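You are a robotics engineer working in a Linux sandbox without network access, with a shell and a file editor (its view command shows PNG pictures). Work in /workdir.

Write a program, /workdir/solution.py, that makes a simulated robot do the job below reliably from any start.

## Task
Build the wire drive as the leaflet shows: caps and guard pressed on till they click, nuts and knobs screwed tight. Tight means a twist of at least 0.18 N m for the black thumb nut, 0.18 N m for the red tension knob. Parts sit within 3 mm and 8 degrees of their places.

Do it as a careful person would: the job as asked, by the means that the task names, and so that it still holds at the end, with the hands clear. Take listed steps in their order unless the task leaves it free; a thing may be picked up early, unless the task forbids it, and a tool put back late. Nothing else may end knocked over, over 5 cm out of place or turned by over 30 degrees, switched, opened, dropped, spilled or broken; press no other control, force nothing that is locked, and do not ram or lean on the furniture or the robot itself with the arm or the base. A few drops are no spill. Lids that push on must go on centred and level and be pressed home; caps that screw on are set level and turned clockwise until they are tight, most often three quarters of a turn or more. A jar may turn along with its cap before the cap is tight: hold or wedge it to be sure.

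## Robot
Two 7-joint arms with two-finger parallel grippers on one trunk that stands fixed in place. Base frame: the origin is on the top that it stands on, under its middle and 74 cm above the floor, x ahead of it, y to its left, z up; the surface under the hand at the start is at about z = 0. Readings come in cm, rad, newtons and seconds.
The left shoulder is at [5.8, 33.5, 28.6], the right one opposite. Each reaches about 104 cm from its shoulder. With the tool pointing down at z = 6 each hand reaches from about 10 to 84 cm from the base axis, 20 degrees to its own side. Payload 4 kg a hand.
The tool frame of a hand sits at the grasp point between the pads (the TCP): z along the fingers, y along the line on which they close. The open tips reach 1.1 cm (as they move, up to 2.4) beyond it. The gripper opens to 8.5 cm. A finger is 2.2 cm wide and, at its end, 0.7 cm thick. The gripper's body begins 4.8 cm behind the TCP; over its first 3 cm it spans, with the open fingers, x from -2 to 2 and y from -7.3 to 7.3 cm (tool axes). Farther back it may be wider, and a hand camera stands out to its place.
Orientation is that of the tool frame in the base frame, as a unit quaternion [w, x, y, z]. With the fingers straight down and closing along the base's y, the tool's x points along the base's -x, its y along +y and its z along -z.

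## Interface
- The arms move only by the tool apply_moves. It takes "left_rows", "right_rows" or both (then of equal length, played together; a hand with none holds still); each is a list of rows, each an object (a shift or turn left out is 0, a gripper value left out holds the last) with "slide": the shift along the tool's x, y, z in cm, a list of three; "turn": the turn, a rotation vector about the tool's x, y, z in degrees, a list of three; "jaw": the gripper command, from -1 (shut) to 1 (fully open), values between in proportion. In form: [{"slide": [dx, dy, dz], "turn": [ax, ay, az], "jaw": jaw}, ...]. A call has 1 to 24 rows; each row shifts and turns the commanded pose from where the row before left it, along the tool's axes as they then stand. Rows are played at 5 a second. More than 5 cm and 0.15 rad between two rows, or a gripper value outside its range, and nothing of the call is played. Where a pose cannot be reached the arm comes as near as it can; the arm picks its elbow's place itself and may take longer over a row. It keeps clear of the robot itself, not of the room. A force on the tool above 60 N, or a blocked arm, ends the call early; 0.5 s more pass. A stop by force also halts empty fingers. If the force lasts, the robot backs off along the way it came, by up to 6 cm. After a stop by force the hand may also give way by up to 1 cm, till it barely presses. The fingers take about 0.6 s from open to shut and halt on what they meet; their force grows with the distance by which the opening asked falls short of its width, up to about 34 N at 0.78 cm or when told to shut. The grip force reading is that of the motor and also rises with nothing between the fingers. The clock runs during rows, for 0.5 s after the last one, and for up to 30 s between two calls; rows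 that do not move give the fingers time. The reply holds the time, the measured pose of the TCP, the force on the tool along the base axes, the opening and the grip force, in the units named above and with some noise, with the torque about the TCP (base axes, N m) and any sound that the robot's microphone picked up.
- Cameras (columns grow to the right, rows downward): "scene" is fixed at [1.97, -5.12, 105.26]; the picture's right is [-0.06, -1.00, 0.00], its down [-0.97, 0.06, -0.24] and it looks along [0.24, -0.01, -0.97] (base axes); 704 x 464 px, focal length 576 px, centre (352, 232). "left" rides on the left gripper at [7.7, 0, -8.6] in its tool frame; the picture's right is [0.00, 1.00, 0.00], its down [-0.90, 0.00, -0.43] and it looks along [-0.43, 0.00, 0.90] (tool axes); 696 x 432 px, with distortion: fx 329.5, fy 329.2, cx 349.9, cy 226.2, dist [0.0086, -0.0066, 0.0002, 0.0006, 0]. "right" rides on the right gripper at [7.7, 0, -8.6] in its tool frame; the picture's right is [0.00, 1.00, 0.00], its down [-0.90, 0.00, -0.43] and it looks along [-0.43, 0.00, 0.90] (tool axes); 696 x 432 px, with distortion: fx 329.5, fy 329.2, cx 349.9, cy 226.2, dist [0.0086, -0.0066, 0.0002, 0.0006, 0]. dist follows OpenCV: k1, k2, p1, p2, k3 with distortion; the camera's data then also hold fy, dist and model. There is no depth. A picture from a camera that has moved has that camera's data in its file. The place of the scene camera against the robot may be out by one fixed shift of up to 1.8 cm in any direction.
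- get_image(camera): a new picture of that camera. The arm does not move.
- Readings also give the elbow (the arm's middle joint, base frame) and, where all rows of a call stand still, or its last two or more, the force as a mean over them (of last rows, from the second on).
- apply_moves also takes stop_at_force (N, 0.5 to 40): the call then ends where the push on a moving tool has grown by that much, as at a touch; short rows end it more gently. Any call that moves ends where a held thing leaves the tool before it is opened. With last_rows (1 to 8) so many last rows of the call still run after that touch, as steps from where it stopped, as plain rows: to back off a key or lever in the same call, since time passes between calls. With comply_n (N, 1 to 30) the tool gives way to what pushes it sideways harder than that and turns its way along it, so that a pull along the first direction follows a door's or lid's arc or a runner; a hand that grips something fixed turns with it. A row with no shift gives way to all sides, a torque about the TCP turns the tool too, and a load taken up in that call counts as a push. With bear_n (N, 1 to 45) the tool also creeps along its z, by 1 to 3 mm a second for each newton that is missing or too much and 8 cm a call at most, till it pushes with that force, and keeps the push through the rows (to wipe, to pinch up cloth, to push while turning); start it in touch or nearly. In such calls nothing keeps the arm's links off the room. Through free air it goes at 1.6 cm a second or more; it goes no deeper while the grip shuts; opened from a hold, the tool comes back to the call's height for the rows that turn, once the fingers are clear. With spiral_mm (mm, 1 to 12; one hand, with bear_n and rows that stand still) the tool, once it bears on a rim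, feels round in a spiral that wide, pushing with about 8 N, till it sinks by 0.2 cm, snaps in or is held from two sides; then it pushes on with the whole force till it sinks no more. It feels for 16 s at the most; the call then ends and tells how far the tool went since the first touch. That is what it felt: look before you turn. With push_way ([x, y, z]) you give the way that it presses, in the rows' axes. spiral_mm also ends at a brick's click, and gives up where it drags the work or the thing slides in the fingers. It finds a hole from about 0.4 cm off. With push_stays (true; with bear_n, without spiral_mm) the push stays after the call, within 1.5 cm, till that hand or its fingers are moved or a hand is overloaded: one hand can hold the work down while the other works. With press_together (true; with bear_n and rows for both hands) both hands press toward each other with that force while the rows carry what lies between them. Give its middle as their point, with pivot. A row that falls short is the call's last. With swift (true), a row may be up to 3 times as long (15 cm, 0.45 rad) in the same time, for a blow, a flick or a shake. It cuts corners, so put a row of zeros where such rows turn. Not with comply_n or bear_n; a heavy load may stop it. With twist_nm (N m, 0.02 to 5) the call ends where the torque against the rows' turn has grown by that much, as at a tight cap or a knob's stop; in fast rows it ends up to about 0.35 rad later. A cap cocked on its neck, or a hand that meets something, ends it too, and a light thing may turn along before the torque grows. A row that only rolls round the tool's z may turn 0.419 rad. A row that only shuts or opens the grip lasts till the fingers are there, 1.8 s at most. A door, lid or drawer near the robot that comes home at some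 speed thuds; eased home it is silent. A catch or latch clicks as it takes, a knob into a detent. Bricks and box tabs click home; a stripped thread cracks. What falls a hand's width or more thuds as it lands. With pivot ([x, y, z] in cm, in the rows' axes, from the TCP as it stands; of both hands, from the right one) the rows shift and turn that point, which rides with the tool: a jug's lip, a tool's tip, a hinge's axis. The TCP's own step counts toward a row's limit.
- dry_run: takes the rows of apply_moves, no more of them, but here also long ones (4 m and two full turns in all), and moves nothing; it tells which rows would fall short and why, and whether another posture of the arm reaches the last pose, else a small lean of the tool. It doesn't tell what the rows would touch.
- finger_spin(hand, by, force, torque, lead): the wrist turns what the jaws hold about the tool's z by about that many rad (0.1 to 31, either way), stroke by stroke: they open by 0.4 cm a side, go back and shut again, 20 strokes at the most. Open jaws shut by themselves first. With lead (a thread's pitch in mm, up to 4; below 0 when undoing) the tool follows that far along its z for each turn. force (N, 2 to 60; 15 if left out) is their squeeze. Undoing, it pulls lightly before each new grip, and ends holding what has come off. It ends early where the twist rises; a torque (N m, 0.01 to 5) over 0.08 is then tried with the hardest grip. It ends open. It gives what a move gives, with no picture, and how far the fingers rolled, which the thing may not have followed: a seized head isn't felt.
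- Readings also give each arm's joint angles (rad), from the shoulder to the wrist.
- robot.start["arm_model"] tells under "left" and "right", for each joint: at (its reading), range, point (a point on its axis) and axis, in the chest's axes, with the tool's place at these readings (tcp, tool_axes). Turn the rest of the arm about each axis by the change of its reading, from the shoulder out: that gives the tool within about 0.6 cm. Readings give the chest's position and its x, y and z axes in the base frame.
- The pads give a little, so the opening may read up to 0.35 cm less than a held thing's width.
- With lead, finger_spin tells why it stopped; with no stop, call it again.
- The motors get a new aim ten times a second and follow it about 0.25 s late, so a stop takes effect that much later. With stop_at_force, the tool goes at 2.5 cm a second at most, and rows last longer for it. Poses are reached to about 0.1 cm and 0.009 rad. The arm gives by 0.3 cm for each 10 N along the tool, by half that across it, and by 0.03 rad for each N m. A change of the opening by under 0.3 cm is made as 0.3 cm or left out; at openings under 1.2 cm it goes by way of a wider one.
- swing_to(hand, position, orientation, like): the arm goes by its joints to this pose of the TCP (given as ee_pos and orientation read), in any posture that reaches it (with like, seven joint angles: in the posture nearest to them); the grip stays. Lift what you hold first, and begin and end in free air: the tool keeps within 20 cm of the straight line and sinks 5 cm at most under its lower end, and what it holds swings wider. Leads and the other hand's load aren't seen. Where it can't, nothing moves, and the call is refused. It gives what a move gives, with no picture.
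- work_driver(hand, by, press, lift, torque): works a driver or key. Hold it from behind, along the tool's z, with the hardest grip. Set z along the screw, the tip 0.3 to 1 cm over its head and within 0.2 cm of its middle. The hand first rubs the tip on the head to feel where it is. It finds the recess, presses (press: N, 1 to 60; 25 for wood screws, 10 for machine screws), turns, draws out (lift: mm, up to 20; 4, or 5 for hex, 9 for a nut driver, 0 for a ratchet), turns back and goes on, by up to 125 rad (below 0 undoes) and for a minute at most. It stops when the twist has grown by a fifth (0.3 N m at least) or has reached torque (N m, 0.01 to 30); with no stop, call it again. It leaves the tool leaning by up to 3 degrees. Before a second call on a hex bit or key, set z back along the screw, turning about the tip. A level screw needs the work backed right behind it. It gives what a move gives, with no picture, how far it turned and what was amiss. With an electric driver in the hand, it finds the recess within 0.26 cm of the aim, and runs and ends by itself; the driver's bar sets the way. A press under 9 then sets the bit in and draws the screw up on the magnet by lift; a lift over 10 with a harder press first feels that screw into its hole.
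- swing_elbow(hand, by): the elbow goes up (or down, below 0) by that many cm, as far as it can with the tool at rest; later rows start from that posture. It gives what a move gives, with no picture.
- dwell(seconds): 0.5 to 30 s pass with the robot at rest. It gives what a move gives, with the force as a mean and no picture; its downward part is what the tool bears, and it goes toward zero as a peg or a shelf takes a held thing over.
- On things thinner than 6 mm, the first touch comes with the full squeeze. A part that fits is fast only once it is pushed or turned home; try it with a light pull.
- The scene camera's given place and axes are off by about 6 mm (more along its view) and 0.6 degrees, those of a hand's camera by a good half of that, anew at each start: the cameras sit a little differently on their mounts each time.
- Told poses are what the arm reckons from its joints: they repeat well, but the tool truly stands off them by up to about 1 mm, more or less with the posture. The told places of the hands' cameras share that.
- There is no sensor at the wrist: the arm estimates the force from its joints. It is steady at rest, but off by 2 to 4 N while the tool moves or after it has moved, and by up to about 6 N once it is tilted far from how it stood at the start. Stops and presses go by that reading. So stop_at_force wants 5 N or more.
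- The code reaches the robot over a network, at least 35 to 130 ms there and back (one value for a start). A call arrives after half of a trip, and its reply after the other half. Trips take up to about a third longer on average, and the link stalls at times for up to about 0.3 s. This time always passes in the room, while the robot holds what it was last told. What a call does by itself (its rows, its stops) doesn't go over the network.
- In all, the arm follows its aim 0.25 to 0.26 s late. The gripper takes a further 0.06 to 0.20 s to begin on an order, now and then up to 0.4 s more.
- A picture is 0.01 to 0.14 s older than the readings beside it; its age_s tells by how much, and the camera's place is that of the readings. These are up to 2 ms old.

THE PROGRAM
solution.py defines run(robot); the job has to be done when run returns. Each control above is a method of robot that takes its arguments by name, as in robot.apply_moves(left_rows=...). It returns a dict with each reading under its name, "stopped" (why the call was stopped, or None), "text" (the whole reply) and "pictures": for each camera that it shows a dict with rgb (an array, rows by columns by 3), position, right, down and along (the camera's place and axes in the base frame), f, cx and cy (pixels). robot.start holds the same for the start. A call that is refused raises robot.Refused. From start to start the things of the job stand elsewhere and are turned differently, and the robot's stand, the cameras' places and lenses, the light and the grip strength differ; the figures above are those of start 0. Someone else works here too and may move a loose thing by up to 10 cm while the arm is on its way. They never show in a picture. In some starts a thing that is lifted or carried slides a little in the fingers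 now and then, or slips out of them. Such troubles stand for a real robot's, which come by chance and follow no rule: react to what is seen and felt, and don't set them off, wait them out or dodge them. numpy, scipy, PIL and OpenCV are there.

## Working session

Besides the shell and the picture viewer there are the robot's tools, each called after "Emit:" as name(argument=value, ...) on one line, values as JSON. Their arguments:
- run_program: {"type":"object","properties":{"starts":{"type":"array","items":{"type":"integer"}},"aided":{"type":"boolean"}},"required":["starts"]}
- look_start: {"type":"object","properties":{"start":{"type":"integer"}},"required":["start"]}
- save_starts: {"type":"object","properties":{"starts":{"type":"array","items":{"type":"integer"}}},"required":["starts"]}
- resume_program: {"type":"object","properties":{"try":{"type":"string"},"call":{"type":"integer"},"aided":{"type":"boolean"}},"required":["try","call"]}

Start 0 reads:
clock: 0.0
left_ee_pos: [48.59, 24.27, 29.15]
left_orientation: [0.0, 0.0, 1.0, -0.001]
left_contact_force: [0.0, 0.0, 0.0]
left_moment: [0.0, 0.0, 0.0]
left_gripper_width: 8.53
left_finger_force: 0.1
left_joint angles: [-0.372, 0.447, -0.866, 1.503, 0.342, 1.349, 2.621]
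left_elbow: [22.21, 40.12, 66.82]
right_ee_pos: [43.14, -15.94, 34.87]
right_orientation: [0.0, 0.0, 1.0, 0.0]
right_contact_force: [0.0, 0.0, 0.0]
right_moment: [0.0, 0.0, 0.0]
right_gripper_width: 8.53
right_finger_force: 0.1
right_joint angles: [-0.105, 0.309, -0.74, 1.44, 0.208, 1.471, 2.51]
right_elbow: [18.29, -35.0, 68.81]
chest position: [-0.01, 0.0, 28.57]
chest axes: [[1.0, 0.0004, 0.0], [-0.0004, 1.0, 0.0], [0.0, 0.0, 1.0]]
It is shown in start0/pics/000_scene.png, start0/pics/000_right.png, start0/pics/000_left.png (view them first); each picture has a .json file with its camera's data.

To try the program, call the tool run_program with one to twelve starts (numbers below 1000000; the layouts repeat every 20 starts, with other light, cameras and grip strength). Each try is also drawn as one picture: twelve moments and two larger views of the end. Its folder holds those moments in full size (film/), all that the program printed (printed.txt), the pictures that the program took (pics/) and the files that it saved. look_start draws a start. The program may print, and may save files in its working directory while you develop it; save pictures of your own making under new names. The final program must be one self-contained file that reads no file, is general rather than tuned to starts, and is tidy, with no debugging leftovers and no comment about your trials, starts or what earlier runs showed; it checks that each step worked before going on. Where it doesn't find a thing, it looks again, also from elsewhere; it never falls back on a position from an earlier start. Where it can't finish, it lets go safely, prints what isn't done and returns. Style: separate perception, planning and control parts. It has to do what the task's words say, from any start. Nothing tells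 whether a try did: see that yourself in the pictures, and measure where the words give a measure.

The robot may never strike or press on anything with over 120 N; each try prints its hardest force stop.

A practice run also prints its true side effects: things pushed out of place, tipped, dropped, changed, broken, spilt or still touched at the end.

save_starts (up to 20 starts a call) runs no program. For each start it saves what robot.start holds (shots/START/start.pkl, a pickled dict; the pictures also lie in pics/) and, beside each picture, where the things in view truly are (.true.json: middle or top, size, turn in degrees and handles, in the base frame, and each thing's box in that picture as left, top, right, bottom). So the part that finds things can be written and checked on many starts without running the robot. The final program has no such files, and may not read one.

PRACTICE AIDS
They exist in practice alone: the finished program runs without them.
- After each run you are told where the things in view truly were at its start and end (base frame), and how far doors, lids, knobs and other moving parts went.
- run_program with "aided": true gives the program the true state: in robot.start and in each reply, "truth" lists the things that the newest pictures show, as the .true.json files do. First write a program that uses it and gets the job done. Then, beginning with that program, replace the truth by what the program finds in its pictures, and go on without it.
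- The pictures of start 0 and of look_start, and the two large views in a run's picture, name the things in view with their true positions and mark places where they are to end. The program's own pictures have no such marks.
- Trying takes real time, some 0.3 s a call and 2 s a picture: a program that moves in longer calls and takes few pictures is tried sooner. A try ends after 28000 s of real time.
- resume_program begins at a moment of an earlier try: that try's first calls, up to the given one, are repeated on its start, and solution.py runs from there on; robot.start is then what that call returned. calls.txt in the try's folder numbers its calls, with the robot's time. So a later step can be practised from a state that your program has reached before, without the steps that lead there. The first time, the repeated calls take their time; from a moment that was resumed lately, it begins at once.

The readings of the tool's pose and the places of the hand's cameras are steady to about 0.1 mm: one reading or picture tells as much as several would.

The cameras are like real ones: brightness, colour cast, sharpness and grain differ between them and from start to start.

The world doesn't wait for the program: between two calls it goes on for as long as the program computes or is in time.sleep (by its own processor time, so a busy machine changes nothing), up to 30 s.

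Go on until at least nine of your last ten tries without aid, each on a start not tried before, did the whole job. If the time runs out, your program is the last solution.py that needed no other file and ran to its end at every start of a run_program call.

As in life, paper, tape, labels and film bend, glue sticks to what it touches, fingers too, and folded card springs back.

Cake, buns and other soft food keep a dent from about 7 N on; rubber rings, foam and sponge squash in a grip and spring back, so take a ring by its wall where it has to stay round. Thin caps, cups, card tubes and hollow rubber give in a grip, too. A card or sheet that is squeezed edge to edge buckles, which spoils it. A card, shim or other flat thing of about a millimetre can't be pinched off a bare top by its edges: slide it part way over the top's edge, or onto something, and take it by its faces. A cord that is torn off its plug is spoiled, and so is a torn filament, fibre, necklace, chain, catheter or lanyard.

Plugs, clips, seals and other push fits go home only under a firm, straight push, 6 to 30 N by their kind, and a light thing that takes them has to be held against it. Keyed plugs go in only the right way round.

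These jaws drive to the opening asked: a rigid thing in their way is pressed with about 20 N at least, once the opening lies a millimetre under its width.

```bash
cd /workdir; ls -laR . | head -100; cat start0/pics/*.json; nproc; free -g; python3 -c "import cv2, scipy, numpy; print(cv2.__version__, scipy.__version__, numpy.__version__)"; pip list 2>/dev/null
```

```text
.:
total 16
drwxr-xr-x  4 agent agent 4096 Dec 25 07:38 .
drwxr-xr-x 22 root  root  4096 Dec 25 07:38 ..
drwxr-xr-x  2 agent agent 4096 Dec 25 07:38 pics
drwxr-xr-x  3 agent agent 4096 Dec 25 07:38 start0

./pics:
total 8
drwxr-xr-x 2 agent agent 4096 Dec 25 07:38 .
drwxr-xr-x 4 agent agent 4096 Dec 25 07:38 ..

./start0:
total 12
drwxr-xr-x 3 agent agent 4096 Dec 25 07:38 .
drwxr-xr-x 4 agent agent 4096 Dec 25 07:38 ..
drwxr-xr-x 2 agent agent 4096 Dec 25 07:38 pics

./start0/pics:
total 1196
drwxr-xr-x 2 agent agent   4096 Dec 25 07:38 .
drwxr-xr-x 3 agent agent   4096 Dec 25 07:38 ..
-rw-r--r-- 1 agent agent    269 Jan  1  1970 000_left.json
-rw-r--r-- 1 agent agent 364088 Jan  1  1970 000_left.png
-rw-r--r-- 1 agent agent    269 Jan  1  1970 000_right.json
-rw-r--r-- 1 agent agent 376676 Jan  1  1970 000_right.png
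-rw-r--r-- 1 agent agent    195 Jan  1  1970 000_scene.json
-rw-r--r-- 1 agent agent 461647 Jan  1  1970 000_scene.png
{"position": [40.88, 24.22, 37.82], "right": [-0.0003, 1.0, -0.0001], "down": [0.902, 0.0004, 0.4317], "along": [0.4317, 0.0001, -0.902], "f": 329.5, "cx": 349.9, "cy": 226.2, "fy": 329.2, "dist": [0.0086, -0.0066, 0.0002, 0.0006, 0], "model": "radial", "age_s": 0.022}{"position": [35.39, -15.98, 43.46], "right": [0.0004, 1.0, 0.0021], "down": [0.902, -0.0013, 0.4317], "along": [0.4318, 0.0017, -0.902], "f": 329.5, "cx": 349.9, "cy": 226.2, "fy": 329.2, "dist": [0.0086, -0.0066, 0.0002, 0.0006, 0], "model": "radial", "age_s": 0.032}{"position": [1.97, -5.12, 105.26], "right": [-0.0583, -0.9983, 0.0], "down": [-0.9693, 0.0566, -0.2392], "along": [0.2388, -0.0139, -0.971], "f": 576.1, "cx": 352.0, "cy": 232.0, "age_s": 0.083}2
               total        used        free      shared  buff/cache   available
Mem:               3           0           3           0           0           3
Swap:              0           0           0
4.12.0 1.16.1 2.3.5
```

View /workdir/start0/pics/000_scene.png

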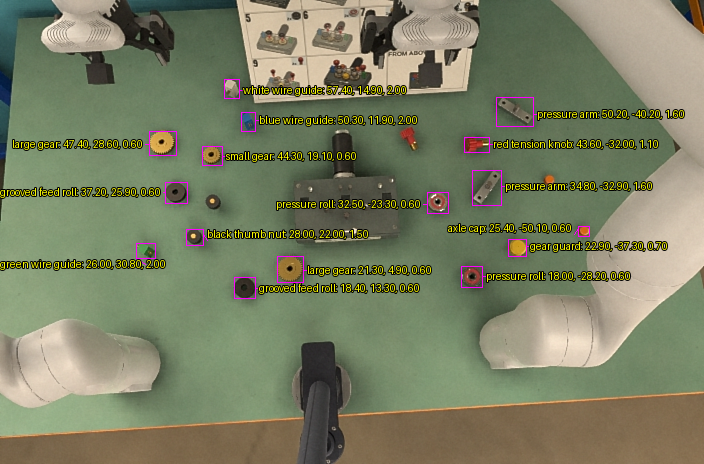

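View /workdir/start0/pics/000_left.png

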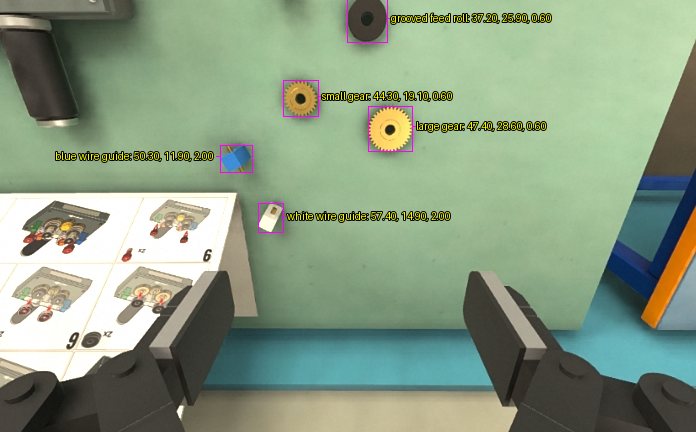

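View /workdir/start0/pics/000_right.png

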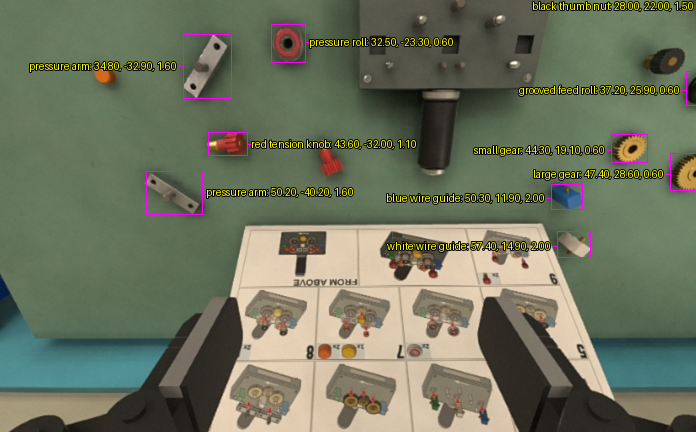

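Emit:
save_starts(starts=[0,1,2,3,4,5,6,7,8,9,10,11,12,13,14,15,16,17,18,19])

```text
shots/0: start.pkl, pics/000_scene.true.json, pics/000_right.true.json, pics/000_left.true.json
shots/1: start.pkl, pics/000_scene.true.json, pics/000_right.true.json, pics/000_left.true.json
shots/2: start.pkl, pics/000_scene.true.json, pics/000_right.true.json, pics/000_left.true.json
shots/3: start.pkl, pics/000_scene.true.json, pics/000_right.true.json, pics/000_left.true.json
shots/4: start.pkl, pics/000_scene.true.json, pics/000_right.true.json, pics/000_left.true.json
shots/5: start.pkl, pics/000_scene.true.json, pics/000_right.true.json, pics/000_left.true.json
shots/6: start.pkl, pics/000_scene.true.json, pics/000_right.true.json, pics/000_left.true.json
shots/7: start.pkl, pics/000_scene.true.json, pics/000_right.true.json, pics/000_left.true.json
shots/8: start.pkl, pics/000_scene.true.json, pics/000_right.true.json, pics/000_left.true.json
shots/9: start.pkl, pics/000_scene.true.json, pics/000_right.true.json, pics/000_left.true.json
shots/10: start.pkl, pics/000_scene.true.json, pics/000_right.true.json, pics/000_left.true.json
shots/11: start.pkl, pics/000_scene.true.json, pics/000_right.true.json, pics/000_left.true.json
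shots/12: start.pkl, pics/000_scene.true.json, pics/000_right.true.json, pics/000_left.true.json
shots/13: start.pkl, pics/000_scene.true.json, pics/000_right.true.json, pics/000_left.true.json
shots/14: start.pkl, pics/000_scene.true.json, pics/000_right.true.json, pics/000_left.true.json
shots/15: start.pkl, pics/000_scene.true.json, pics/000_right.true.json, pics/000_left.true.json
shots/16: start.pkl, pics/000_scene.true.json, pics/000_right.true.json, pics/000_left.true.json
shots/17: start.pkl, pics/000_scene.true.json, pics/000_right.true.json, pics/000_left.true.json
shots/18: start.pkl, pics/000_scene.true.json, pics/000_right.true.json, pics/000_left.true.json
shots/19: start.pkl, pics/000_scene.true.json, pics/000_right.true.json, pics/000_left.true.json
```

```bash
cd /workdir; ls shots/0 shots/0/pics; python3 -c "
import json,pickle
d=json.load(open('shots/0/pics/000_scene.true.json'))
print(type(d))
for t in (d if isinstance(d,list) else d.items()): print(t)
s=pickle.load(open('shots/0/start.pkl','rb'))
for k,v in s.items():
    if k=='pictures': print(k,{a:list(b.keys()) for a,b in v.items()})
    else: print(k,str(v)[:2500])
"
```

```text
shots/0:
pics
start.pkl

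shots/0/pics:
000_left.json
000_left.png
000_left.true.json
000_right.json
000_right.png
000_right.true.json
000_scene.json
000_scene.png
000_scene.true.json
<class 'dict'>
('time_s', 0.0)
('things', [{'name': 'small gear', 'centre': [44.3, 19.1, 0.6], 'size': [3.2, 3.2, 1.2], 'yaw': -116.0, 'tilt': 0, 'foot_top_z': [0.0, 1.2], 'box': [202, 146, 222, 165]}, {'name': 'blue wire guide', 'centre': [50.3, 11.9, 2.0], 'size': [3.0, 1.6, 4.0], 'yaw': -156.0, 'tilt': 0, 'foot_top_z': [0.0, 4.0], 'box': [241, 112, 255, 131]}, {'name': 'white wire guide', 'centre': [57.4, 14.9, 2.0], 'size': [3.0, 1.6, 4.0], 'yaw': -29.0, 'tilt': 0, 'foot_top_z': [0.0, 4.0], 'box': [224, 79, 239, 98]}, {'name': 'green wire guide', 'centre': [26.0, 30.8, 2.0], 'size': [3.0, 1.6, 4.0], 'yaw': 59.0, 'tilt': 0, 'foot_top_z': [0.0, 4.0], 'box': [136, 243, 155, 258]}, {'name': 'large gear', 'centre': [47.4, 28.6, 0.6], 'size': [4.4, 4.4, 1.2], 'yaw': 13.0, 'tilt': 0, 'foot_top_z': [0.0, 1.2], 'box': [149, 131, 176, 155]}, {'name': 'grooved feed roll', 'centre': [18.4, 13.3, 0.6], 'size': [3.7, 3.7, 1.2], 'yaw': 170.0, 'tilt': 0, 'foot_top_z': [0.0, 1.2], 'box': [234, 277, 255, 298]}, {'name': 'pressure arm', 'centre': [34.8, -32.9, 1.6], 'size': [7.0, 1.8, 3.1], 'yaw': 140.0, 'tilt': 0, 'foot_top_z': [0.0, 3.1], 'box': [472, 170, 501, 205]}, {'name': 'pressure roll', 'centre': [18.0, -28.2, 0.6], 'size': [3.7, 3.7, 1.2], 'yaw': 27.0, 'tilt': 0, 'foot_top_z': [0.0, 1.2], 'box': [461, 266, 482, 287]}, {'name': 'large gear', 'centre': [21.3, 4.9, 0.6], 'size': [4.4, 4.4, 1.2], 'yaw': -155.0, 'tilt': 0, 'foot_top_z': [0.0, 1.2], 'box': [277, 256, 303, 282]}, {'name': 'grooved feed roll', 'centre': [37.2, 25.9, 0.6], 'size': [3.7, 3.7, 1.2], 'yaw': -100.0, 'tilt': 0, 'foot_top_z': [0.0, 1.2], 'box': [165, 182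, 187, 203]}, {'name': 'pressure arm', 'centre': [50.2, -40.2, 1.6], 'size': [7.0, 1.8, 3.1], 'yaw': -129.0, 'tilt': 0, 'foot_top_z': [0.0, 3.1], 'box': [496, 97, 533, 126]}, {'name': 'pressure roll', 'centre': [32.5, -23.3, 0.6], 'size': [3.7, 3.7, 1.2], 'yaw': -129.0, 'tilt': 0, 'foot_top_z': [0.0, 1.2], 'box': [427, 192, 448, 213]}, {'name': 'gear guard', 'centre': [22.9, -37.3, 0.7], 'size': [3.0, 3.0, 1.4], 'yaw': 101.0, 'tilt': 0, 'foot_top_z': [0.0, 1.4], 'box': [508, 239, 526, 256]}, {'name': 'black thumb nut', 'centre': [28.0, 22.0, 1.5], 'size': [2.5, 2.5, 3.0], 'yaw': -6.0, 'tilt': 0, 'foot_top_z': [0.0, 3.0], 'box': [186, 229, 203, 245]}, {'name': 'axle cap', 'centre': [25.4, -50.1, 0.6], 'size': [1.7, 1.7, 1.2], 'yaw': -65.0, 'tilt': 0, 'foot_top_z': [0.0, 1.2], 'box': [578, 226, 589, 236]}, {'name': 'red tension knob', 'centre': [43.6, -32.0, 1.1], 'size': [2.5, 2.5, 4.2], 'yaw': -82.0, 'tilt': 79, 'foot_top_z': [-0.5, 2.7], 'box': [464, 137, 489, 152]}])
stopped None
text clock: 0.0
left_ee_pos: [48.59, 24.27, 29.15]
left_orientation: [0.0, 0.0, 1.0, -0.001]
left_contact_force: [0.0, 0.0, 0.0]
left_moment: [0.0, 0.0, 0.0]
left_gripper_width: 8.53
left_finger_force: 0.1
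left_joint angles: [-0.372, 0.447, -0.866, 1.503, 0.342, 1.349, 2.621]
left_elbow: [22.21, 40.12, 66.82]
right_ee_pos: [43.14, -15.94, 34.87]
right_orientation: [0.0, 0.0, 1.0, 0.0]
right_contact_force: [0.0, 0.0, 0.0]
right_moment: [0.0, 0.0, 0.0]
right_gripper_width: 8.53
right_finger_force: 0.1
right_joint angles: [-0.105, 0.309, -0.74, 1.44, 0.208, 1.471, 2.51]
right_elbow: [18.29, -35.0, 68.81]
chest position: [-0.01, 0.0, 28.57]
chest axes: [[1.0, 0.0004, 0.0], [-0.0004, 1.0, 0.0], [0.0, 0.0, 1.0]]
clock 0.0
left_ee_pos [48.59, 24.27, 29.15]
left_orientation [0.0, 0.0, 1.0, -0.001]
left_contact_force [0.0, 0.0, 0.0]
left_moment [0.0, 0.0, 0.0]
left_gripper_width 8.53
left_finger_force 0.1
left_joint angles [-0.372, 0.447, -0.866, 1.503, 0.342, 1.349, 2.621]
left_elbow [22.21, 40.12, 66.82]
right_ee_pos [43.14, -15.94, 34.87]
right_orientation [0.0, 0.0, 1.0, 0.0]
right_contact_force [0.0, 0.0, 0.0]
right_moment [0.0, 0.0, 0.0]
right_gripper_width 8.53
right_finger_force 0.1
right_joint angles [-0.105, 0.309, -0.74, 1.44, 0.208, 1.471, 2.51]
right_elbow [18.29, -35.0, 68.81]
chest position [-0.01, 0.0, 28.57]
chest axes [[1.0, 0.0004, 0.0], [-0.0004, 1.0, 0.0], [0.0, 0.0, 1.0]]
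pictures {'scene': ['position', 'right', 'down', 'along', 'f', 'cx', 'cy', 'age_s', 'rgb'], 'right': ['position', 'right', 'down', 'along', 'f', 'cx', 'cy', 'fy', 'dist', 'model', 'age_s', 'rgb'], 'left': ['position', 'right', 'down', 'along', 'f', 'cx', 'cy', 'fy', 'dist', 'model', 'age_s', 'rgb']}
arm_model {'left': {'at': [-0.37141, 0.44593, -0.86533, 1.50308, 0.34208, 1.34966, 2.62131], 'range': [[-3.05433, 3.05433], [-2.19911, 2.19911], [-3.05433, 3.05433], [0.03491, 2.53073], [-3.05433, 3.05433], [-2.04204, 2.04204], [-3.05433, 3.05433]], 'point': [[6.0, 33.0, -12.83], [5.8, 33.5, 0.0], [14.03, 37.39, 18.98], [22.23, 40.14, 38.17], [39.62, 29.47, 33.84], [48.58, 24.32, 31.53], [48.58, 24.27, 14.78]], 'axis': [[0.0, 0.0, -1.0], [-0.3629, 0.9318, 0.0], [0.402, 0.1565, 0.9022], [0.4048, 0.8534, -0.3284], [0.8466, -0.4855, -0.218], [0.4972, 0.8676, -0.0011], [0.0006, -0.0016, -1.0]], 'slides': [False, False, False, False, False, False, False], 'tcp': [48.59, 24.25, 0.58], 'tool_axes': [[-1.0, 0.0001, -0.0006], [0.0001, 1.0, -0.0016], [0.0006, -0.0016, -1.0]]}, 'right': {'at': [-0.10455, 0.30892, -0.7395, 1.44042, 0.20717, 1.47079, 2.50909], 'range': [[-3.05433, 3.05433], [-2.19911, 2.19911], [-3.05433, 3.05433], [0.03491, 2.53073], [-3.05433, 3.05433], [-2.04204, 2.04204], [-3.05433, 3.05433]], 'point': [[6.0, -33.0, -12.83], [5.94, -33.53, 0.0], [12.24, -34.84, 20.05], [18.24, -34.99, 40.22], [34.62, -22.24, 38.29], [43.12, -16.0, 37.24], [43.12, -15.97, 20.5]], 'axis': [[0.0, 0.0, 1.0], [0.1044, 0.9945, 0.0], [-0.3023, 0.0317, -0.9527], [-0.5613, 0.8018, 0.2048], [-0.8032, -0.5875, 0.0988], [-0.5904, 0.8071, 0.0001], [-0.0007, -0.0007, 1.0]], 'slides': [False, False, False, False, False, False, False], 'tcp': [43.13, -15.96, 6.29], 'tool_axes': [[-1.0, 0.001, -0.0007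], [0.001, 1.0, 0.0007], [0.0007, 0.0007, -1.0]]}}
```

```bash
cd /workdir; mkdir -p dev view; python3 -c "
import cv2,numpy as np
ims=[cv2.imread(f'shots/{i}/pics/000_scene.png') for i in range(1,7)]
m=np.vstack([np.hstack(ims[i:i+2]) for i in range(0,6,2)])
cv2.imwrite('view/m.png',m)
"
python3 -c "
import json,pickle
for i in range(20):
    s=pickle.load(open(f'shots/{i}/start.pkl','rb'))
    p=s['pictures']['scene']
    print(i,s['left_ee_pos'],s['right_ee_pos'],s['chest position'],p['position'],p['along'],p['f'],p['rgb'].shape,s['pictures']['left']['f'],s['pictures']['left']['rgb'].shape, s['arm_model']['left']['point'][1])
names={}
for i in range(20):
  for c in ['scene','left','right']:
    for t in json.load(open(f'shots/{i}/pics/000_{c}.true.json'))['things']:
        names.setdefault(t['name'],[]).append(t)
for k,v in names.items(): print(k,len(v),set(tuple(t['size']) for t in v),sorted(set(t['tilt'] for t in v)), set(sum([list(t.keys()) for t in v],[])))
"
```

```text
0 [48.59, 24.27, 29.15] [43.14, -15.94, 34.87] [-0.01, 0.0, 28.57] [  1.97  -5.12 105.26] [ 0.2388 -0.0139 -0.971 ] 576.1 (464, 704, 3) 329.5 (432, 696, 3) [5.8, 33.5, 0.0]
1 [41.25, 54.26, 29.07] [37.59, -0.43, 27.77] [-0.01, -0.01, 28.59] [-10.85   7.36 107.98] [ 0.3445 -0.0489 -0.9375] 599.6 (464, 704, 3) 329.5 (432, 696, 3) [5.95, 33.53, 0.0]
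2 [39.57, 23.53, 36.09] [44.46, -11.59, 32.31] [-0.0, -0.0, 28.6] [-10.34  -4.49 105.03] [ 0.4189  0.0871 -0.9038] 637.4 (464, 704, 3) 329.5 (432, 696, 3) [6.41, 32.65, 0.0]
3 [47.0, 34.91, 28.21] [45.53, -6.62, 27.43] [-0.0, 0.0, 28.57] [  4.06  20.96 108.44] [ 0.2384 -0.2374 -0.9417] 492.6 (464, 704, 3) 329.5 (432, 696, 3) [5.6, 33.36, 0.0]
4 [48.41, 39.86, 25.6] [45.58, -6.04, 25.46] [0.01, 0.0, 28.56] [ 11.74 -80.94  65.59] [ 0.2079  0.7854 -0.583 ] 568.5 (464, 704, 3) 329.5 (432, 696, 3) [6.31, 33.44, 0.0]
5 [45.89, -0.96, 36.37] [43.82, -32.19, 29.36] [0.01, -0.02, 28.58] [-14.12  40.17  79.29] [ 0.3874 -0.5769 -0.7191] 597.3 (464, 704, 3) 329.5 (432, 696, 3) [6.35, 33.41, 0.0]
6 [51.07, 35.18, 26.73] [44.6, -11.43, 26.28] [-0.01, 0.01, 28.57] [-23.1   40.8   90.99] [ 0.428  -0.4015 -0.8097] 527.3 (464, 704, 3) 329.5 (432, 696, 3) [6.33, 33.42, 0.0]
7 [42.88, 16.74, 34.56] [41.75, -19.29, 33.59] [-0.01, 0.01, 28.58] [  4.94 -87.76  68.49] [ 0.2261  0.7781 -0.586 ] 555.3 (464, 704, 3) 329.5 (432, 696, 3) [5.95, 33.54, 0.0]
8 [50.92, 46.53, 32.32] [37.37, -4.56, 35.89] [-0.02, -0.01, 28.57] [-12.74  -3.69 110.13] [ 0.3448  0.0705 -0.936 ] 609.7 (464, 704, 3) 329.5 (432, 696, 3) [6.15, 33.52, 0.0]
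9 [41.88, 19.02, 34.1] [48.74, -24.09, 29.39] [0.0, 0.0, 28.58] [-13.86  -9.79 107.77] [ 0.3372  0.0161 -0.9413] 552.2 (464, 704, 3) 329.5 (432, 696, 3) [5.98, 33.54, 0.0]
10 [38.37, 25.39, 30.69] [44.1, -13.13, 32.75] [0.01, -0.01, 28.59] [-12.63  -2.45 107.68] [ 0.439  -0.0333 -0.8979] 637.4 (464, 704, 3) 329.5 (432, 696, 3) [6.45, 32.71, 0.0]
11 [44.35, 41.04, 27.3] [37.44, -3.48, 27.81] [-0.0, 0.0, 28.58] [-10.32   6.87 104.16] [ 0.32   -0.0014 -0.9474] 549.5 (464, 704, 3) 329.5 (432, 696, 3) [6.13, 33.52, 0.0]
12 [38.1, 52.43, 36.36] [37.6, 1.12, 29.54] [0.01, -0.01, 28.6] [-23.13 -34.04  88.72] [ 0.4393  0.5287 -0.7263] 514.6 (464, 704, 3) 329.5 (432, 696, 3) [5.98, 33.54, 0.0]
13 [40.42, 21.97, 33.96] [42.3, -17.91, 36.01] [-0.02, 0.0, 28.58] [-26.23  36.66  78.17] [ 0.5897 -0.4197 -0.6901] 583.6 (464, 704, 3) 329.5 (432, 696, 3) [5.66, 33.42, 0.0]
14 [41.76, 34.85, 31.84] [37.49, 2.99, 29.29] [-0.01, -0.0, 28.56] [-4.06  2.66 99.18] [ 0.3076  0.031  -0.951 ] 536.9 (464, 704, 3) 329.5 (432, 696, 3) [6.49, 32.77, 0.0]
15 [46.25, 28.46, 27.65] [43.68, -14.3, 28.17] [-0.01, -0.0, 28.58] [  2.29   6.41 113.46] [ 0.1344 -0.0704 -0.9884] 468.9 (464, 704, 3) 329.5 (432, 696, 3) [5.9, 33.53, 0.0]
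16 [45.01, 30.42, 30.92] [37.41, -4.08, 30.41] [0.01, -0.01, 28.56] [-11.87  -0.21 106.34] [ 0.3348  0.0306 -0.9418] 566.3 (464, 704, 3) 329.5 (432, 696, 3) [5.7, 33.45, 0.0]
17 [42.79, 16.77, 27.83] [41.62, -19.58, 34.39] [-0.01, -0.01, 28.57] [-11.79  41.73  75.17] [ 0.4766 -0.5337 -0.6986] 598.2 (464, 704, 3) 329.5 (432, 696, 3) [5.93, 33.53, 0.0]
18 [54.08, 5.16, 29.93] [35.75, -29.01, 34.42] [-0.01, -0.0, 28.6] [ -36.31 -115.53   83.44] [ 0.434   0.7168 -0.5458] 637.4 (464, 704, 3) 329.5 (432, 696, 3) [6.18, 33.51, 0.0]
19 [44.08, 44.57, 31.62] [37.56, 2.27, 30.51] [0.0, 0.0, 28.57] [-27.41 -64.49  56.15] [ 0.6488  0.6162 -0.4465] 637.4 (464, 704, 3) 329.5 (432, 696, 3) [6.27, 33.46, 0.0]
small gear 60 {(3.2, 3.2, 1.2)} [0] {'yaw', 'name', 'foot_top_z', 'box', 'tilt', 'size', 'centre'}
blue wire guide 60 {(3.0, 1.6, 4.0)} [0] {'yaw', 'name', 'foot_top_z', 'box', 'tilt', 'size', 'centre'}
white wire guide 60 {(3.0, 1.6, 4.0)} [0] {'yaw', 'name', 'foot_top_z', 'box', 'tilt', 'size', 'centre'}
green wire guide 60 {(3.0, 1.6, 4.0)} [0] {'yaw', 'name', 'foot_top_z', 'box', 'tilt', 'size', 'centre'}
large gear 120 {(4.4, 4.4, 1.2)} [0] {'yaw', 'name', 'foot_top_z', 'box', 'tilt', 'size', 'centre'}
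grooved feed roll 114 {(3.7, 3.7, 1.2)} [0] {'yaw', 'name', 'foot_top_z', 'box', 'tilt', 'size', 'centre'}
pressure arm 120 {(7.0, 1.8, 3.1)} [0] {'yaw', 'name', 'foot_top_z', 'box', 'tilt', 'size', 'centre'}
pressure roll 120 {(3.7, 3.7, 1.2)} [0] {'yaw', 'name', 'foot_top_z', 'box', 'tilt', 'size', 'centre'}
gear guard 54 {(3.0, 3.0, 1.4)} [0] {'yaw', 'name', 'foot_top_z', 'box', 'tilt', 'size', 'centre'}
black thumb nut 69 {(2.5, 2.5, 3.0)} [0] {'yaw', 'name', 'foot_top_z', 'box', 'tilt', 'size', 'centre'}
axle cap 63 {(1.7, 1.7, 1.2)} [0] {'yaw', 'name', 'foot_top_z', 'box', 'tilt', 'size', 'centre'}
red tension knob 60 {(2.5, 2.5, 4.2)} [79] {'yaw', 'name', 'foot_top_z', 'box', 'tilt', 'size', 'centre'}
```

View /workdir/view/m.png

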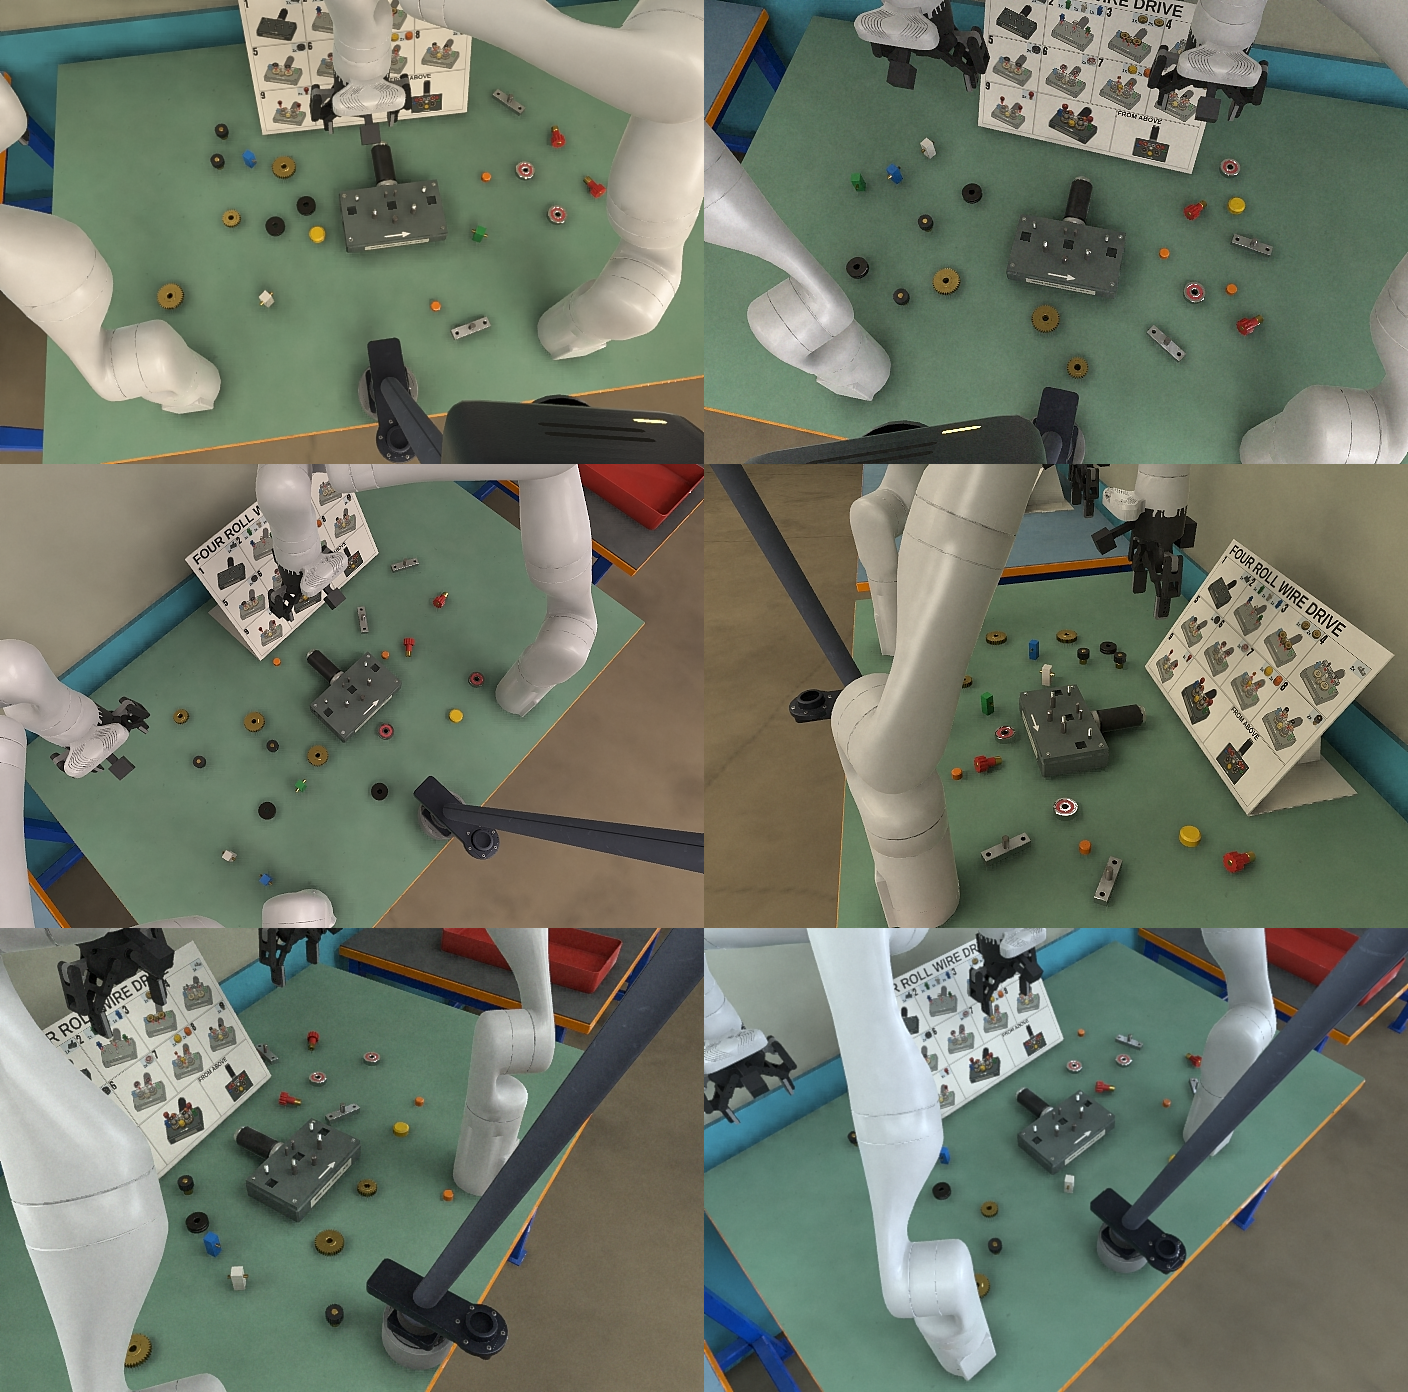

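```bash
cd /workdir; cat > dev/lib0.py <<'EOF'
import numpy as np, cv2, json, pickle
from scipy.spatial.transform import Rotation as Rot
DOWN=np.diag([-1.,1,-1])
def Rz(d): return Rot.from_euler('z',d,degrees=True).as_matrix()
def Ry(d): return Rot.from_euler('y',d,degrees=True).as_matrix()
def Rx(d): return Rot.from_euler('x',d,degrees=True).as_matrix()
def q2R(q): return Rot.from_quat([q[1],q[2],q[3],q[0]]).as_matrix()
def R2q(R):
    q=Rot.from_matrix(R).as_quat(); return [float(q[3]),float(q[0]),float(q[1]),float(q[2])]
class B:
    def __init__(s,robot):
        s.r=robot; s.last=robot.start
    def pose(s,h): return np.array(s.last[h+'_ee_pos'],float),q2R(s.last[h+'_orientation'])
    def rows(s,p0,R0,p,R,step=4.5,ang=0.14,jaw=None):
        rv=Rot.from_matrix(R0.T@R).as_rotvec()
        n=max(1,int(np.ceil(np.linalg.norm(p-p0)/step)),int(np.ceil(np.linalg.norm(rv)/ang)))
        out=[];Rc=R0
        for i in range(n):
            row={'slide':[float(v) for v in Rc.T@(p-p0)/n],'turn':[float(v) for v in np.degrees(rv/n)]}
            if jaw is not None: row['jaw']=jaw
            out.append(row); Rc=Rc@Rot.from_rotvec(rv/n).as_matrix()
        return out
    def go(s,h,p,R=None,step=4.5,jaw=None,**kw):
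        p0,R0=s.pose(h)
        if R is None: R=R0
        rows=s.rows(p0,R0,np.array(p,float),R,step=step,jaw=jaw)
        for i in range(0,len(rows),24):
            s.last=s.r.apply_moves(**{h+'_rows':rows[i:i+24]},**kw)
            if s.last['stopped']: print('stopped',s.last['stopped']);break
        p1,R1=s.pose(h)
        print(h,'go',np.round(p,2),'err',np.round(p1-p,2),np.round(np.degrees(Rot.from_matrix(R1@R.T).as_rotvec()),2),'F',s.last[h+'_contact_force'],'t',s.last['clock'])
        return s.last
    def jaw(s,h,j):
        s.last=s.r.apply_moves(**{h+'_rows':[{'jaw':j}]}); print('jaw',j,s.last[h+'_gripper_width'],s.last[h+'_finger_force']); return s.last
    def pic(s,c):
        r=s.r.get_image(camera=c); return r
    def look(s,h,target,dist,R):
        al=R@np.array([-0.4317,0,0.902]); cam=np.array(target)-al*dist
        s.go(h,cam-R@np.array([7.7,0,-8.6]),R); return s.pic(h)
EOF
cat dev/lib0.py > solution.py; cat >> solution.py <<'EOF'
def run(robot):
    b=B(robot)
    print([a for a in dir(robot) if not a.startswith('_')])
    b.go('left',[40,45,32],DOWN)
    R=Ry(-22)@DOWN
    r=b.look('right',[68,-10,14],36,R)
    print(r.keys()); print(r['text'])
    print(b.last['text']); print(b.last.keys(), b.last['pictures'].keys())
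    for z,x in ((8,62),(19,71)):
        for y in (3,-10,-23):
            b.look('right',[x,y,z],21,R)
    b.go('right',[40,-10,30],DOWN)
    b.look('right',[32,-5,4],22,DOWN)
    b.look('right',[32,-5,4],22,Ry(25)@DOWN)
    b.pic('scene')
EOF
```

```text
(no output)
```

Emit:
run_program(starts=[0], aided=true)

```text
start 0: the program ran to its end; ended at 18 s after 21 calls; force stops 0; side effects: none; picture: runs/002_start0/film.png
truly, at the start (base frame, cm): small gear middle [44.3, 19.1, 0.6], turned -116.0 degrees; blue wire guide middle [50.3, 11.9, 2.0], turned -156.0 degrees; white wire guide middle [57.4, 14.9, 2.0], turned -29.0 degrees; green wire guide middle [26.0, 30.8, 2.0], turned 59.0 degrees; large gear middle [47.4, 28.6, 0.6], turned 13.0 degrees; grooved feed roll middle [18.4, 13.3, 0.6], turned 170.0 degrees; pressure arm middle [34.8, -32.9, 1.6], turned 140.0 degrees; pressure roll middle [18.0, -28.2, 0.6], turned 27.0 degrees; large gear middle [21.3, 4.9, 0.6], turned -155.0 degrees; grooved feed roll middle [37.2, 25.9, 0.6], turned -100.0 degrees; pressure arm middle [50.2, -40.2, 1.6], turned -129.0 degrees; pressure roll middle [32.5, -23.3, 0.6], turned -129.0 degrees; gear guard middle [22.9, -37.3, 0.7], turned 101.0 degrees; black thumb nut middle [28.0, 22.0, 1.5], turned -6.0 degrees; axle cap middle [25.4, -50.1, 0.6], turned -65.0 degrees; red tension knob middle [43.6, -32.0, 1.1], turned -82.0 degrees
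truly, at the end (base frame, cm): small gear middle [44.3, 19.1, 0.6], turned -116.0 degrees; blue wire guide middle [50.3, 11.9, 2.0], turned -156.0 degrees; white wire guide middle [57.4, 14.9, 2.0], turned -29.0 degrees; green wire guide middle [26.0, 30.8, 2.0], turned 59.0 degrees; large gear middle [47.4, 28.6, 0.6], turned 13.0 degrees; grooved feed roll middle [18.4, 13.3, 0.6], turned 170.0 degrees; pressure arm middle [34.8, -32.9, 1.6], turned 140.0 degrees; pressure roll middle [18.0, -28.2, 0.6], turned 27.0 degrees; large gear middle [21.3, 4.9, 0.6], turned -155.0 degrees; grooved feed roll middle [37.2, 25.9, 0.6], turned -100.0 degrees; pressure arm middle [50.2, -40.2, 1.6], turned -129.0 degrees; pressure roll middle [32.5, -23.3, 0.6], turned -129.0 degrees; gear guard middle [22.9, -37.3, 0.7], turned 101.0 degrees; black thumb nut middle [28.0, 22.0, 1.5], turned -6.0 degrees; red tension knob middle [43.6, -32.0, 1.1], turned -82.0 degrees; black thumb nut middle [34.4, 18.5, 1.5], turned -113.0 degrees
['Refused', 'start']
left go [40 45 32] err [-0.03 -0.04  0.05] [-0.23 -0.23  0.  ] F [2.3, -0.3, -0.4] t 2.0
right go [ 51.79 -10.    33.2 ] err [ 0.03  0.02 -0.01] [-0.07  0.44 -0.25] F [2.4, -1.9, -1.9] t 3.2
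dict_keys(['stopped', 'text', 'taken', 'truth', 'pictures'])
taken
clock: 3.2
left_ee_pos: [39.98, 44.94, 32.05]
left_orientation: [0.001, 0.0, 1.0, -0.001]
left_contact_force: [2.1, -0.2, -0.4]
left_moment: [0.14, 0.08, 0.12]
left_gripper_width: 8.53
left_finger_force: 0.0
left_joint angles: [-1.306, 0.389, -1.34, 1.649, 0.382, 1.41, 3.061]
left_elbow: [9.02, 48.12, 67.81]
right_ee_pos: [51.82, -9.98, 33.19]
right_orientation: [0.187, 0.002, 0.982, -0.001]
right_contact_force: [2.4, -1.9, -1.9]
right_moment: [0.21, 0.16, 0.03]
right_gripper_width: 8.53
right_finger_force: 0.0
right_joint angles: [0.099, 0.333, -0.681, 1.525, 0.513, 1.108, 2.241]
right_elbow: [19.41, -32.41, 68.5]
right joints allow a turn about the tool's z of: [5.585, -1.222]
chest position: [-0.01, 0.0, 28.57]
chest axes: [[1.0, 0.0, 0.0], [0.0, 1.0, 0.0], [0.0, 0.0, 1.0]]
dict_keys(['stopped', 'text', 'clock', 'left_ee_pos', 'left_orientation', 'left_contact_force', 'left_moment', 'left_gripper_width', 'left_finger_force', 'left_joint angles', 'left_elbow', 'right_ee_pos', 'right_orientation', 'right_contact_force', 'right_moment', 'right_gripper_width', 'right_finger_force', 'right_joint angles', 'right_elbow', "right joints allow a turn about the tool's z of", 'chest position', 'chest axes', 'truth', 'pictures']) dict_keys([])
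right go [56.86  3.   17.08] err [ 0.12 -0.04  0.06] [-0.11 -0.26 -0.02] F [0.9, -1.5, -0.8] t 4.9
right go [ 56.86 -10.    17.08] err [-0.09  0.02 -0.01] [ 0.32 -0.15  0.18] F [1.1, -1.1, -1.8] t 6.5
right go [ 56.86 -23.    17.08] err [ 0.02 -0.01  0.08] [ 0.2  -0.15  0.16] F [1.0, -1.1, -1.0] t 7.8
right go [65.86  3.   28.08] err [ 0.13  0.04 -0.27] [-0.58  0.32  0.  ] F [1.9, -1.4, -2.1] t 10.0
right go [ 65.86 -10.    28.08] err [-0.11  0.06  0.  ] [ 0.61 -0.15 -0.12] F [1.6, -1.4, -0.9] t 11.3
right go [ 65.86 -23.    28.08] err [0.03 0.01 0.06] [-0.32 -0.26 -0.18] F [0.5, -1.1, 0.0] t 12.6
right go [ 40 -10  30] err [-0.13 -0.13  0.18] [-0.23 -0.11  0.11] F [0.9, -0.8, -1.3] t 14.8
right go [30.2  -5.   15.24] err [ 0.04  0.08 -0.1 ] [0.   0.23 0.11] F [1.9, -1.5, 0.8] t 16.4
right go [35.12 -5.   14.95] err [ 0.04 -0.05  0.11] [ 0.45  0.07 -0.1 ] F [-0.3, 0.0, -2.1] t 17.9
```

```bash
cd /workdir; ls runs/002_start0 runs/002_start0/pics; cat runs/002_start0/calls.txt | cut -c1-150 | head -8; python3 -c "
import cv2,numpy as np,glob
fs=sorted(glob.glob('runs/002_start0/pics/*right.png'))
print(fs)
im=cv2.imread(fs[1]); cv2.imwrite('view/a.png',cv2.resize(im[::-1,::-1],None,fx=2,fy=2,interpolation=cv2.INTER_CUBIC))
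"
```

```text
runs/002_start0:
calls.txt
film
film.png
pics
printed.txt
solution.py

runs/002_start0/pics:
000_left.json
000_left.png
000_right.json
000_right.png
000_scene.json
000_scene.png
003_right.json
003_right.png
005_right.json
005_right.png
008_right.json
008_right.png
010_right.json
010_right.png
012_right.json
012_right.png
015_right.json
015_right.png
017_right.json
017_right.png
021_right.json
021_right.png
023_right.json
023_right.png
024_scene.json
024_scene.png
1 2.0 s apply_moves
2 3.2 s apply_moves
3 3.3 s get_image
4 4.9 s apply_moves
5 5.0 s get_image
6 6.5 s apply_moves
7 6.6 s get_image
8 7.8 s apply_moves
['runs/002_start0/pics/000_right.png', 'runs/002_start0/pics/003_right.png', 'runs/002_start0/pics/005_right.png', 'runs/002_start0/pics/008_right.png', 'runs/002_start0/pics/010_right.png', 'runs/002_start0/pics/012_right.png', 'runs/002_start0/pics/015_right.png', 'runs/002_start0/pics/017_right.png', 'runs/002_start0/pics/021_right.png', 'runs/002_start0/pics/023_right.png']
```

View /workdir/view/a.png

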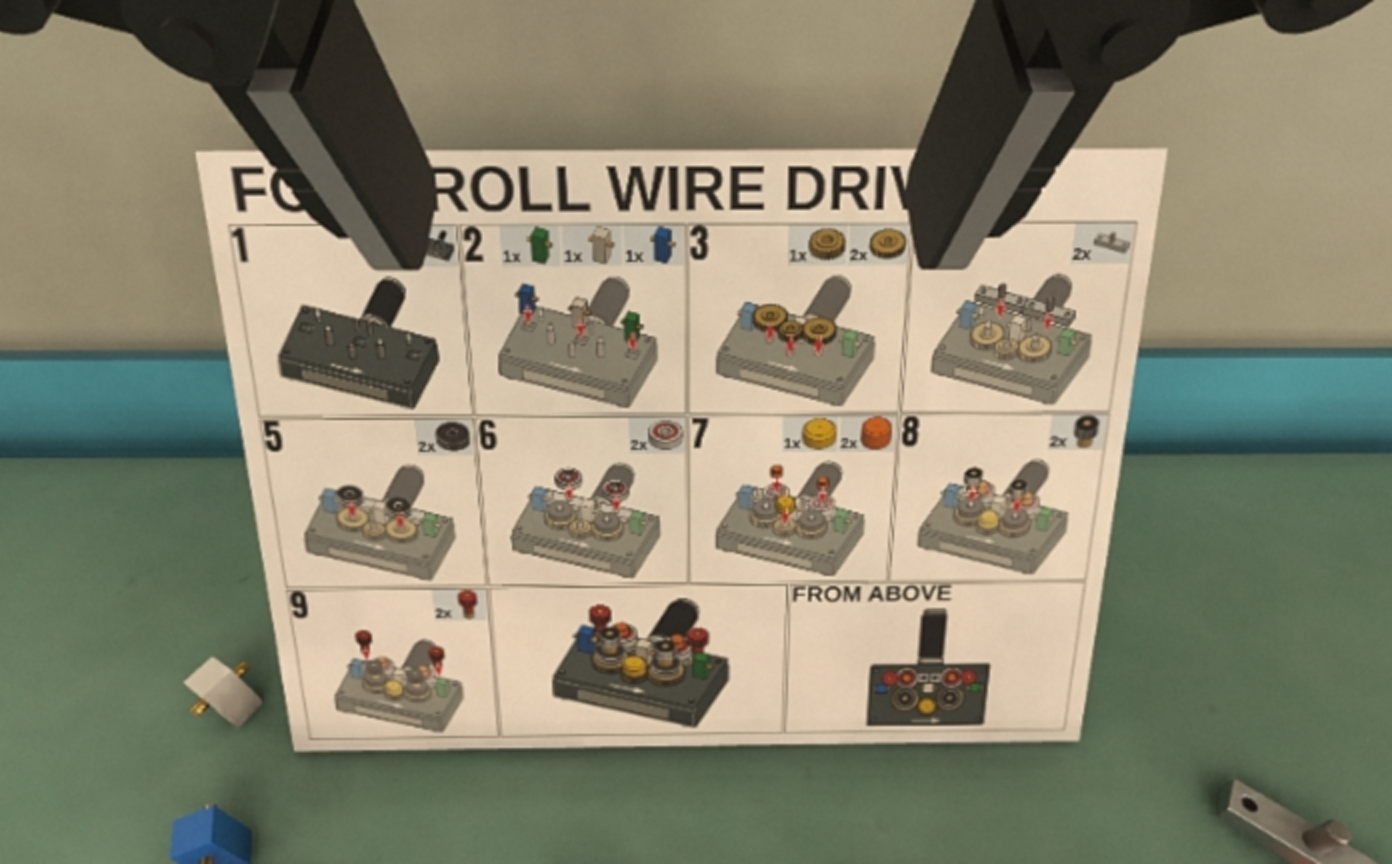

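```bash
cd /workdir; python3 -c "
import cv2,numpy as np,glob
f=lambda n: cv2.imread(f'runs/002_start0/pics/{n:03d}_right.png')[::-1,::-1]
im=f(8); cv2.imwrite('view/a.png',cv2.resize(im,None,fx=2,fy=2,interpolation=cv2.INTER_CUBIC))
im=f(15); cv2.imwrite('view/b.png',cv2.resize(im,None,fx=2,fy=2,interpolation=cv2.INTER_CUBIC))
cv2.imwrite('view/c.png',np.vstack([cv2.resize(f(n)[60:330,130:570],None,fx=2.5,fy=2.5,interpolation=cv2.INTER_CUBIC) for n in (21,23)]))
"
```

```text
(no output)
```

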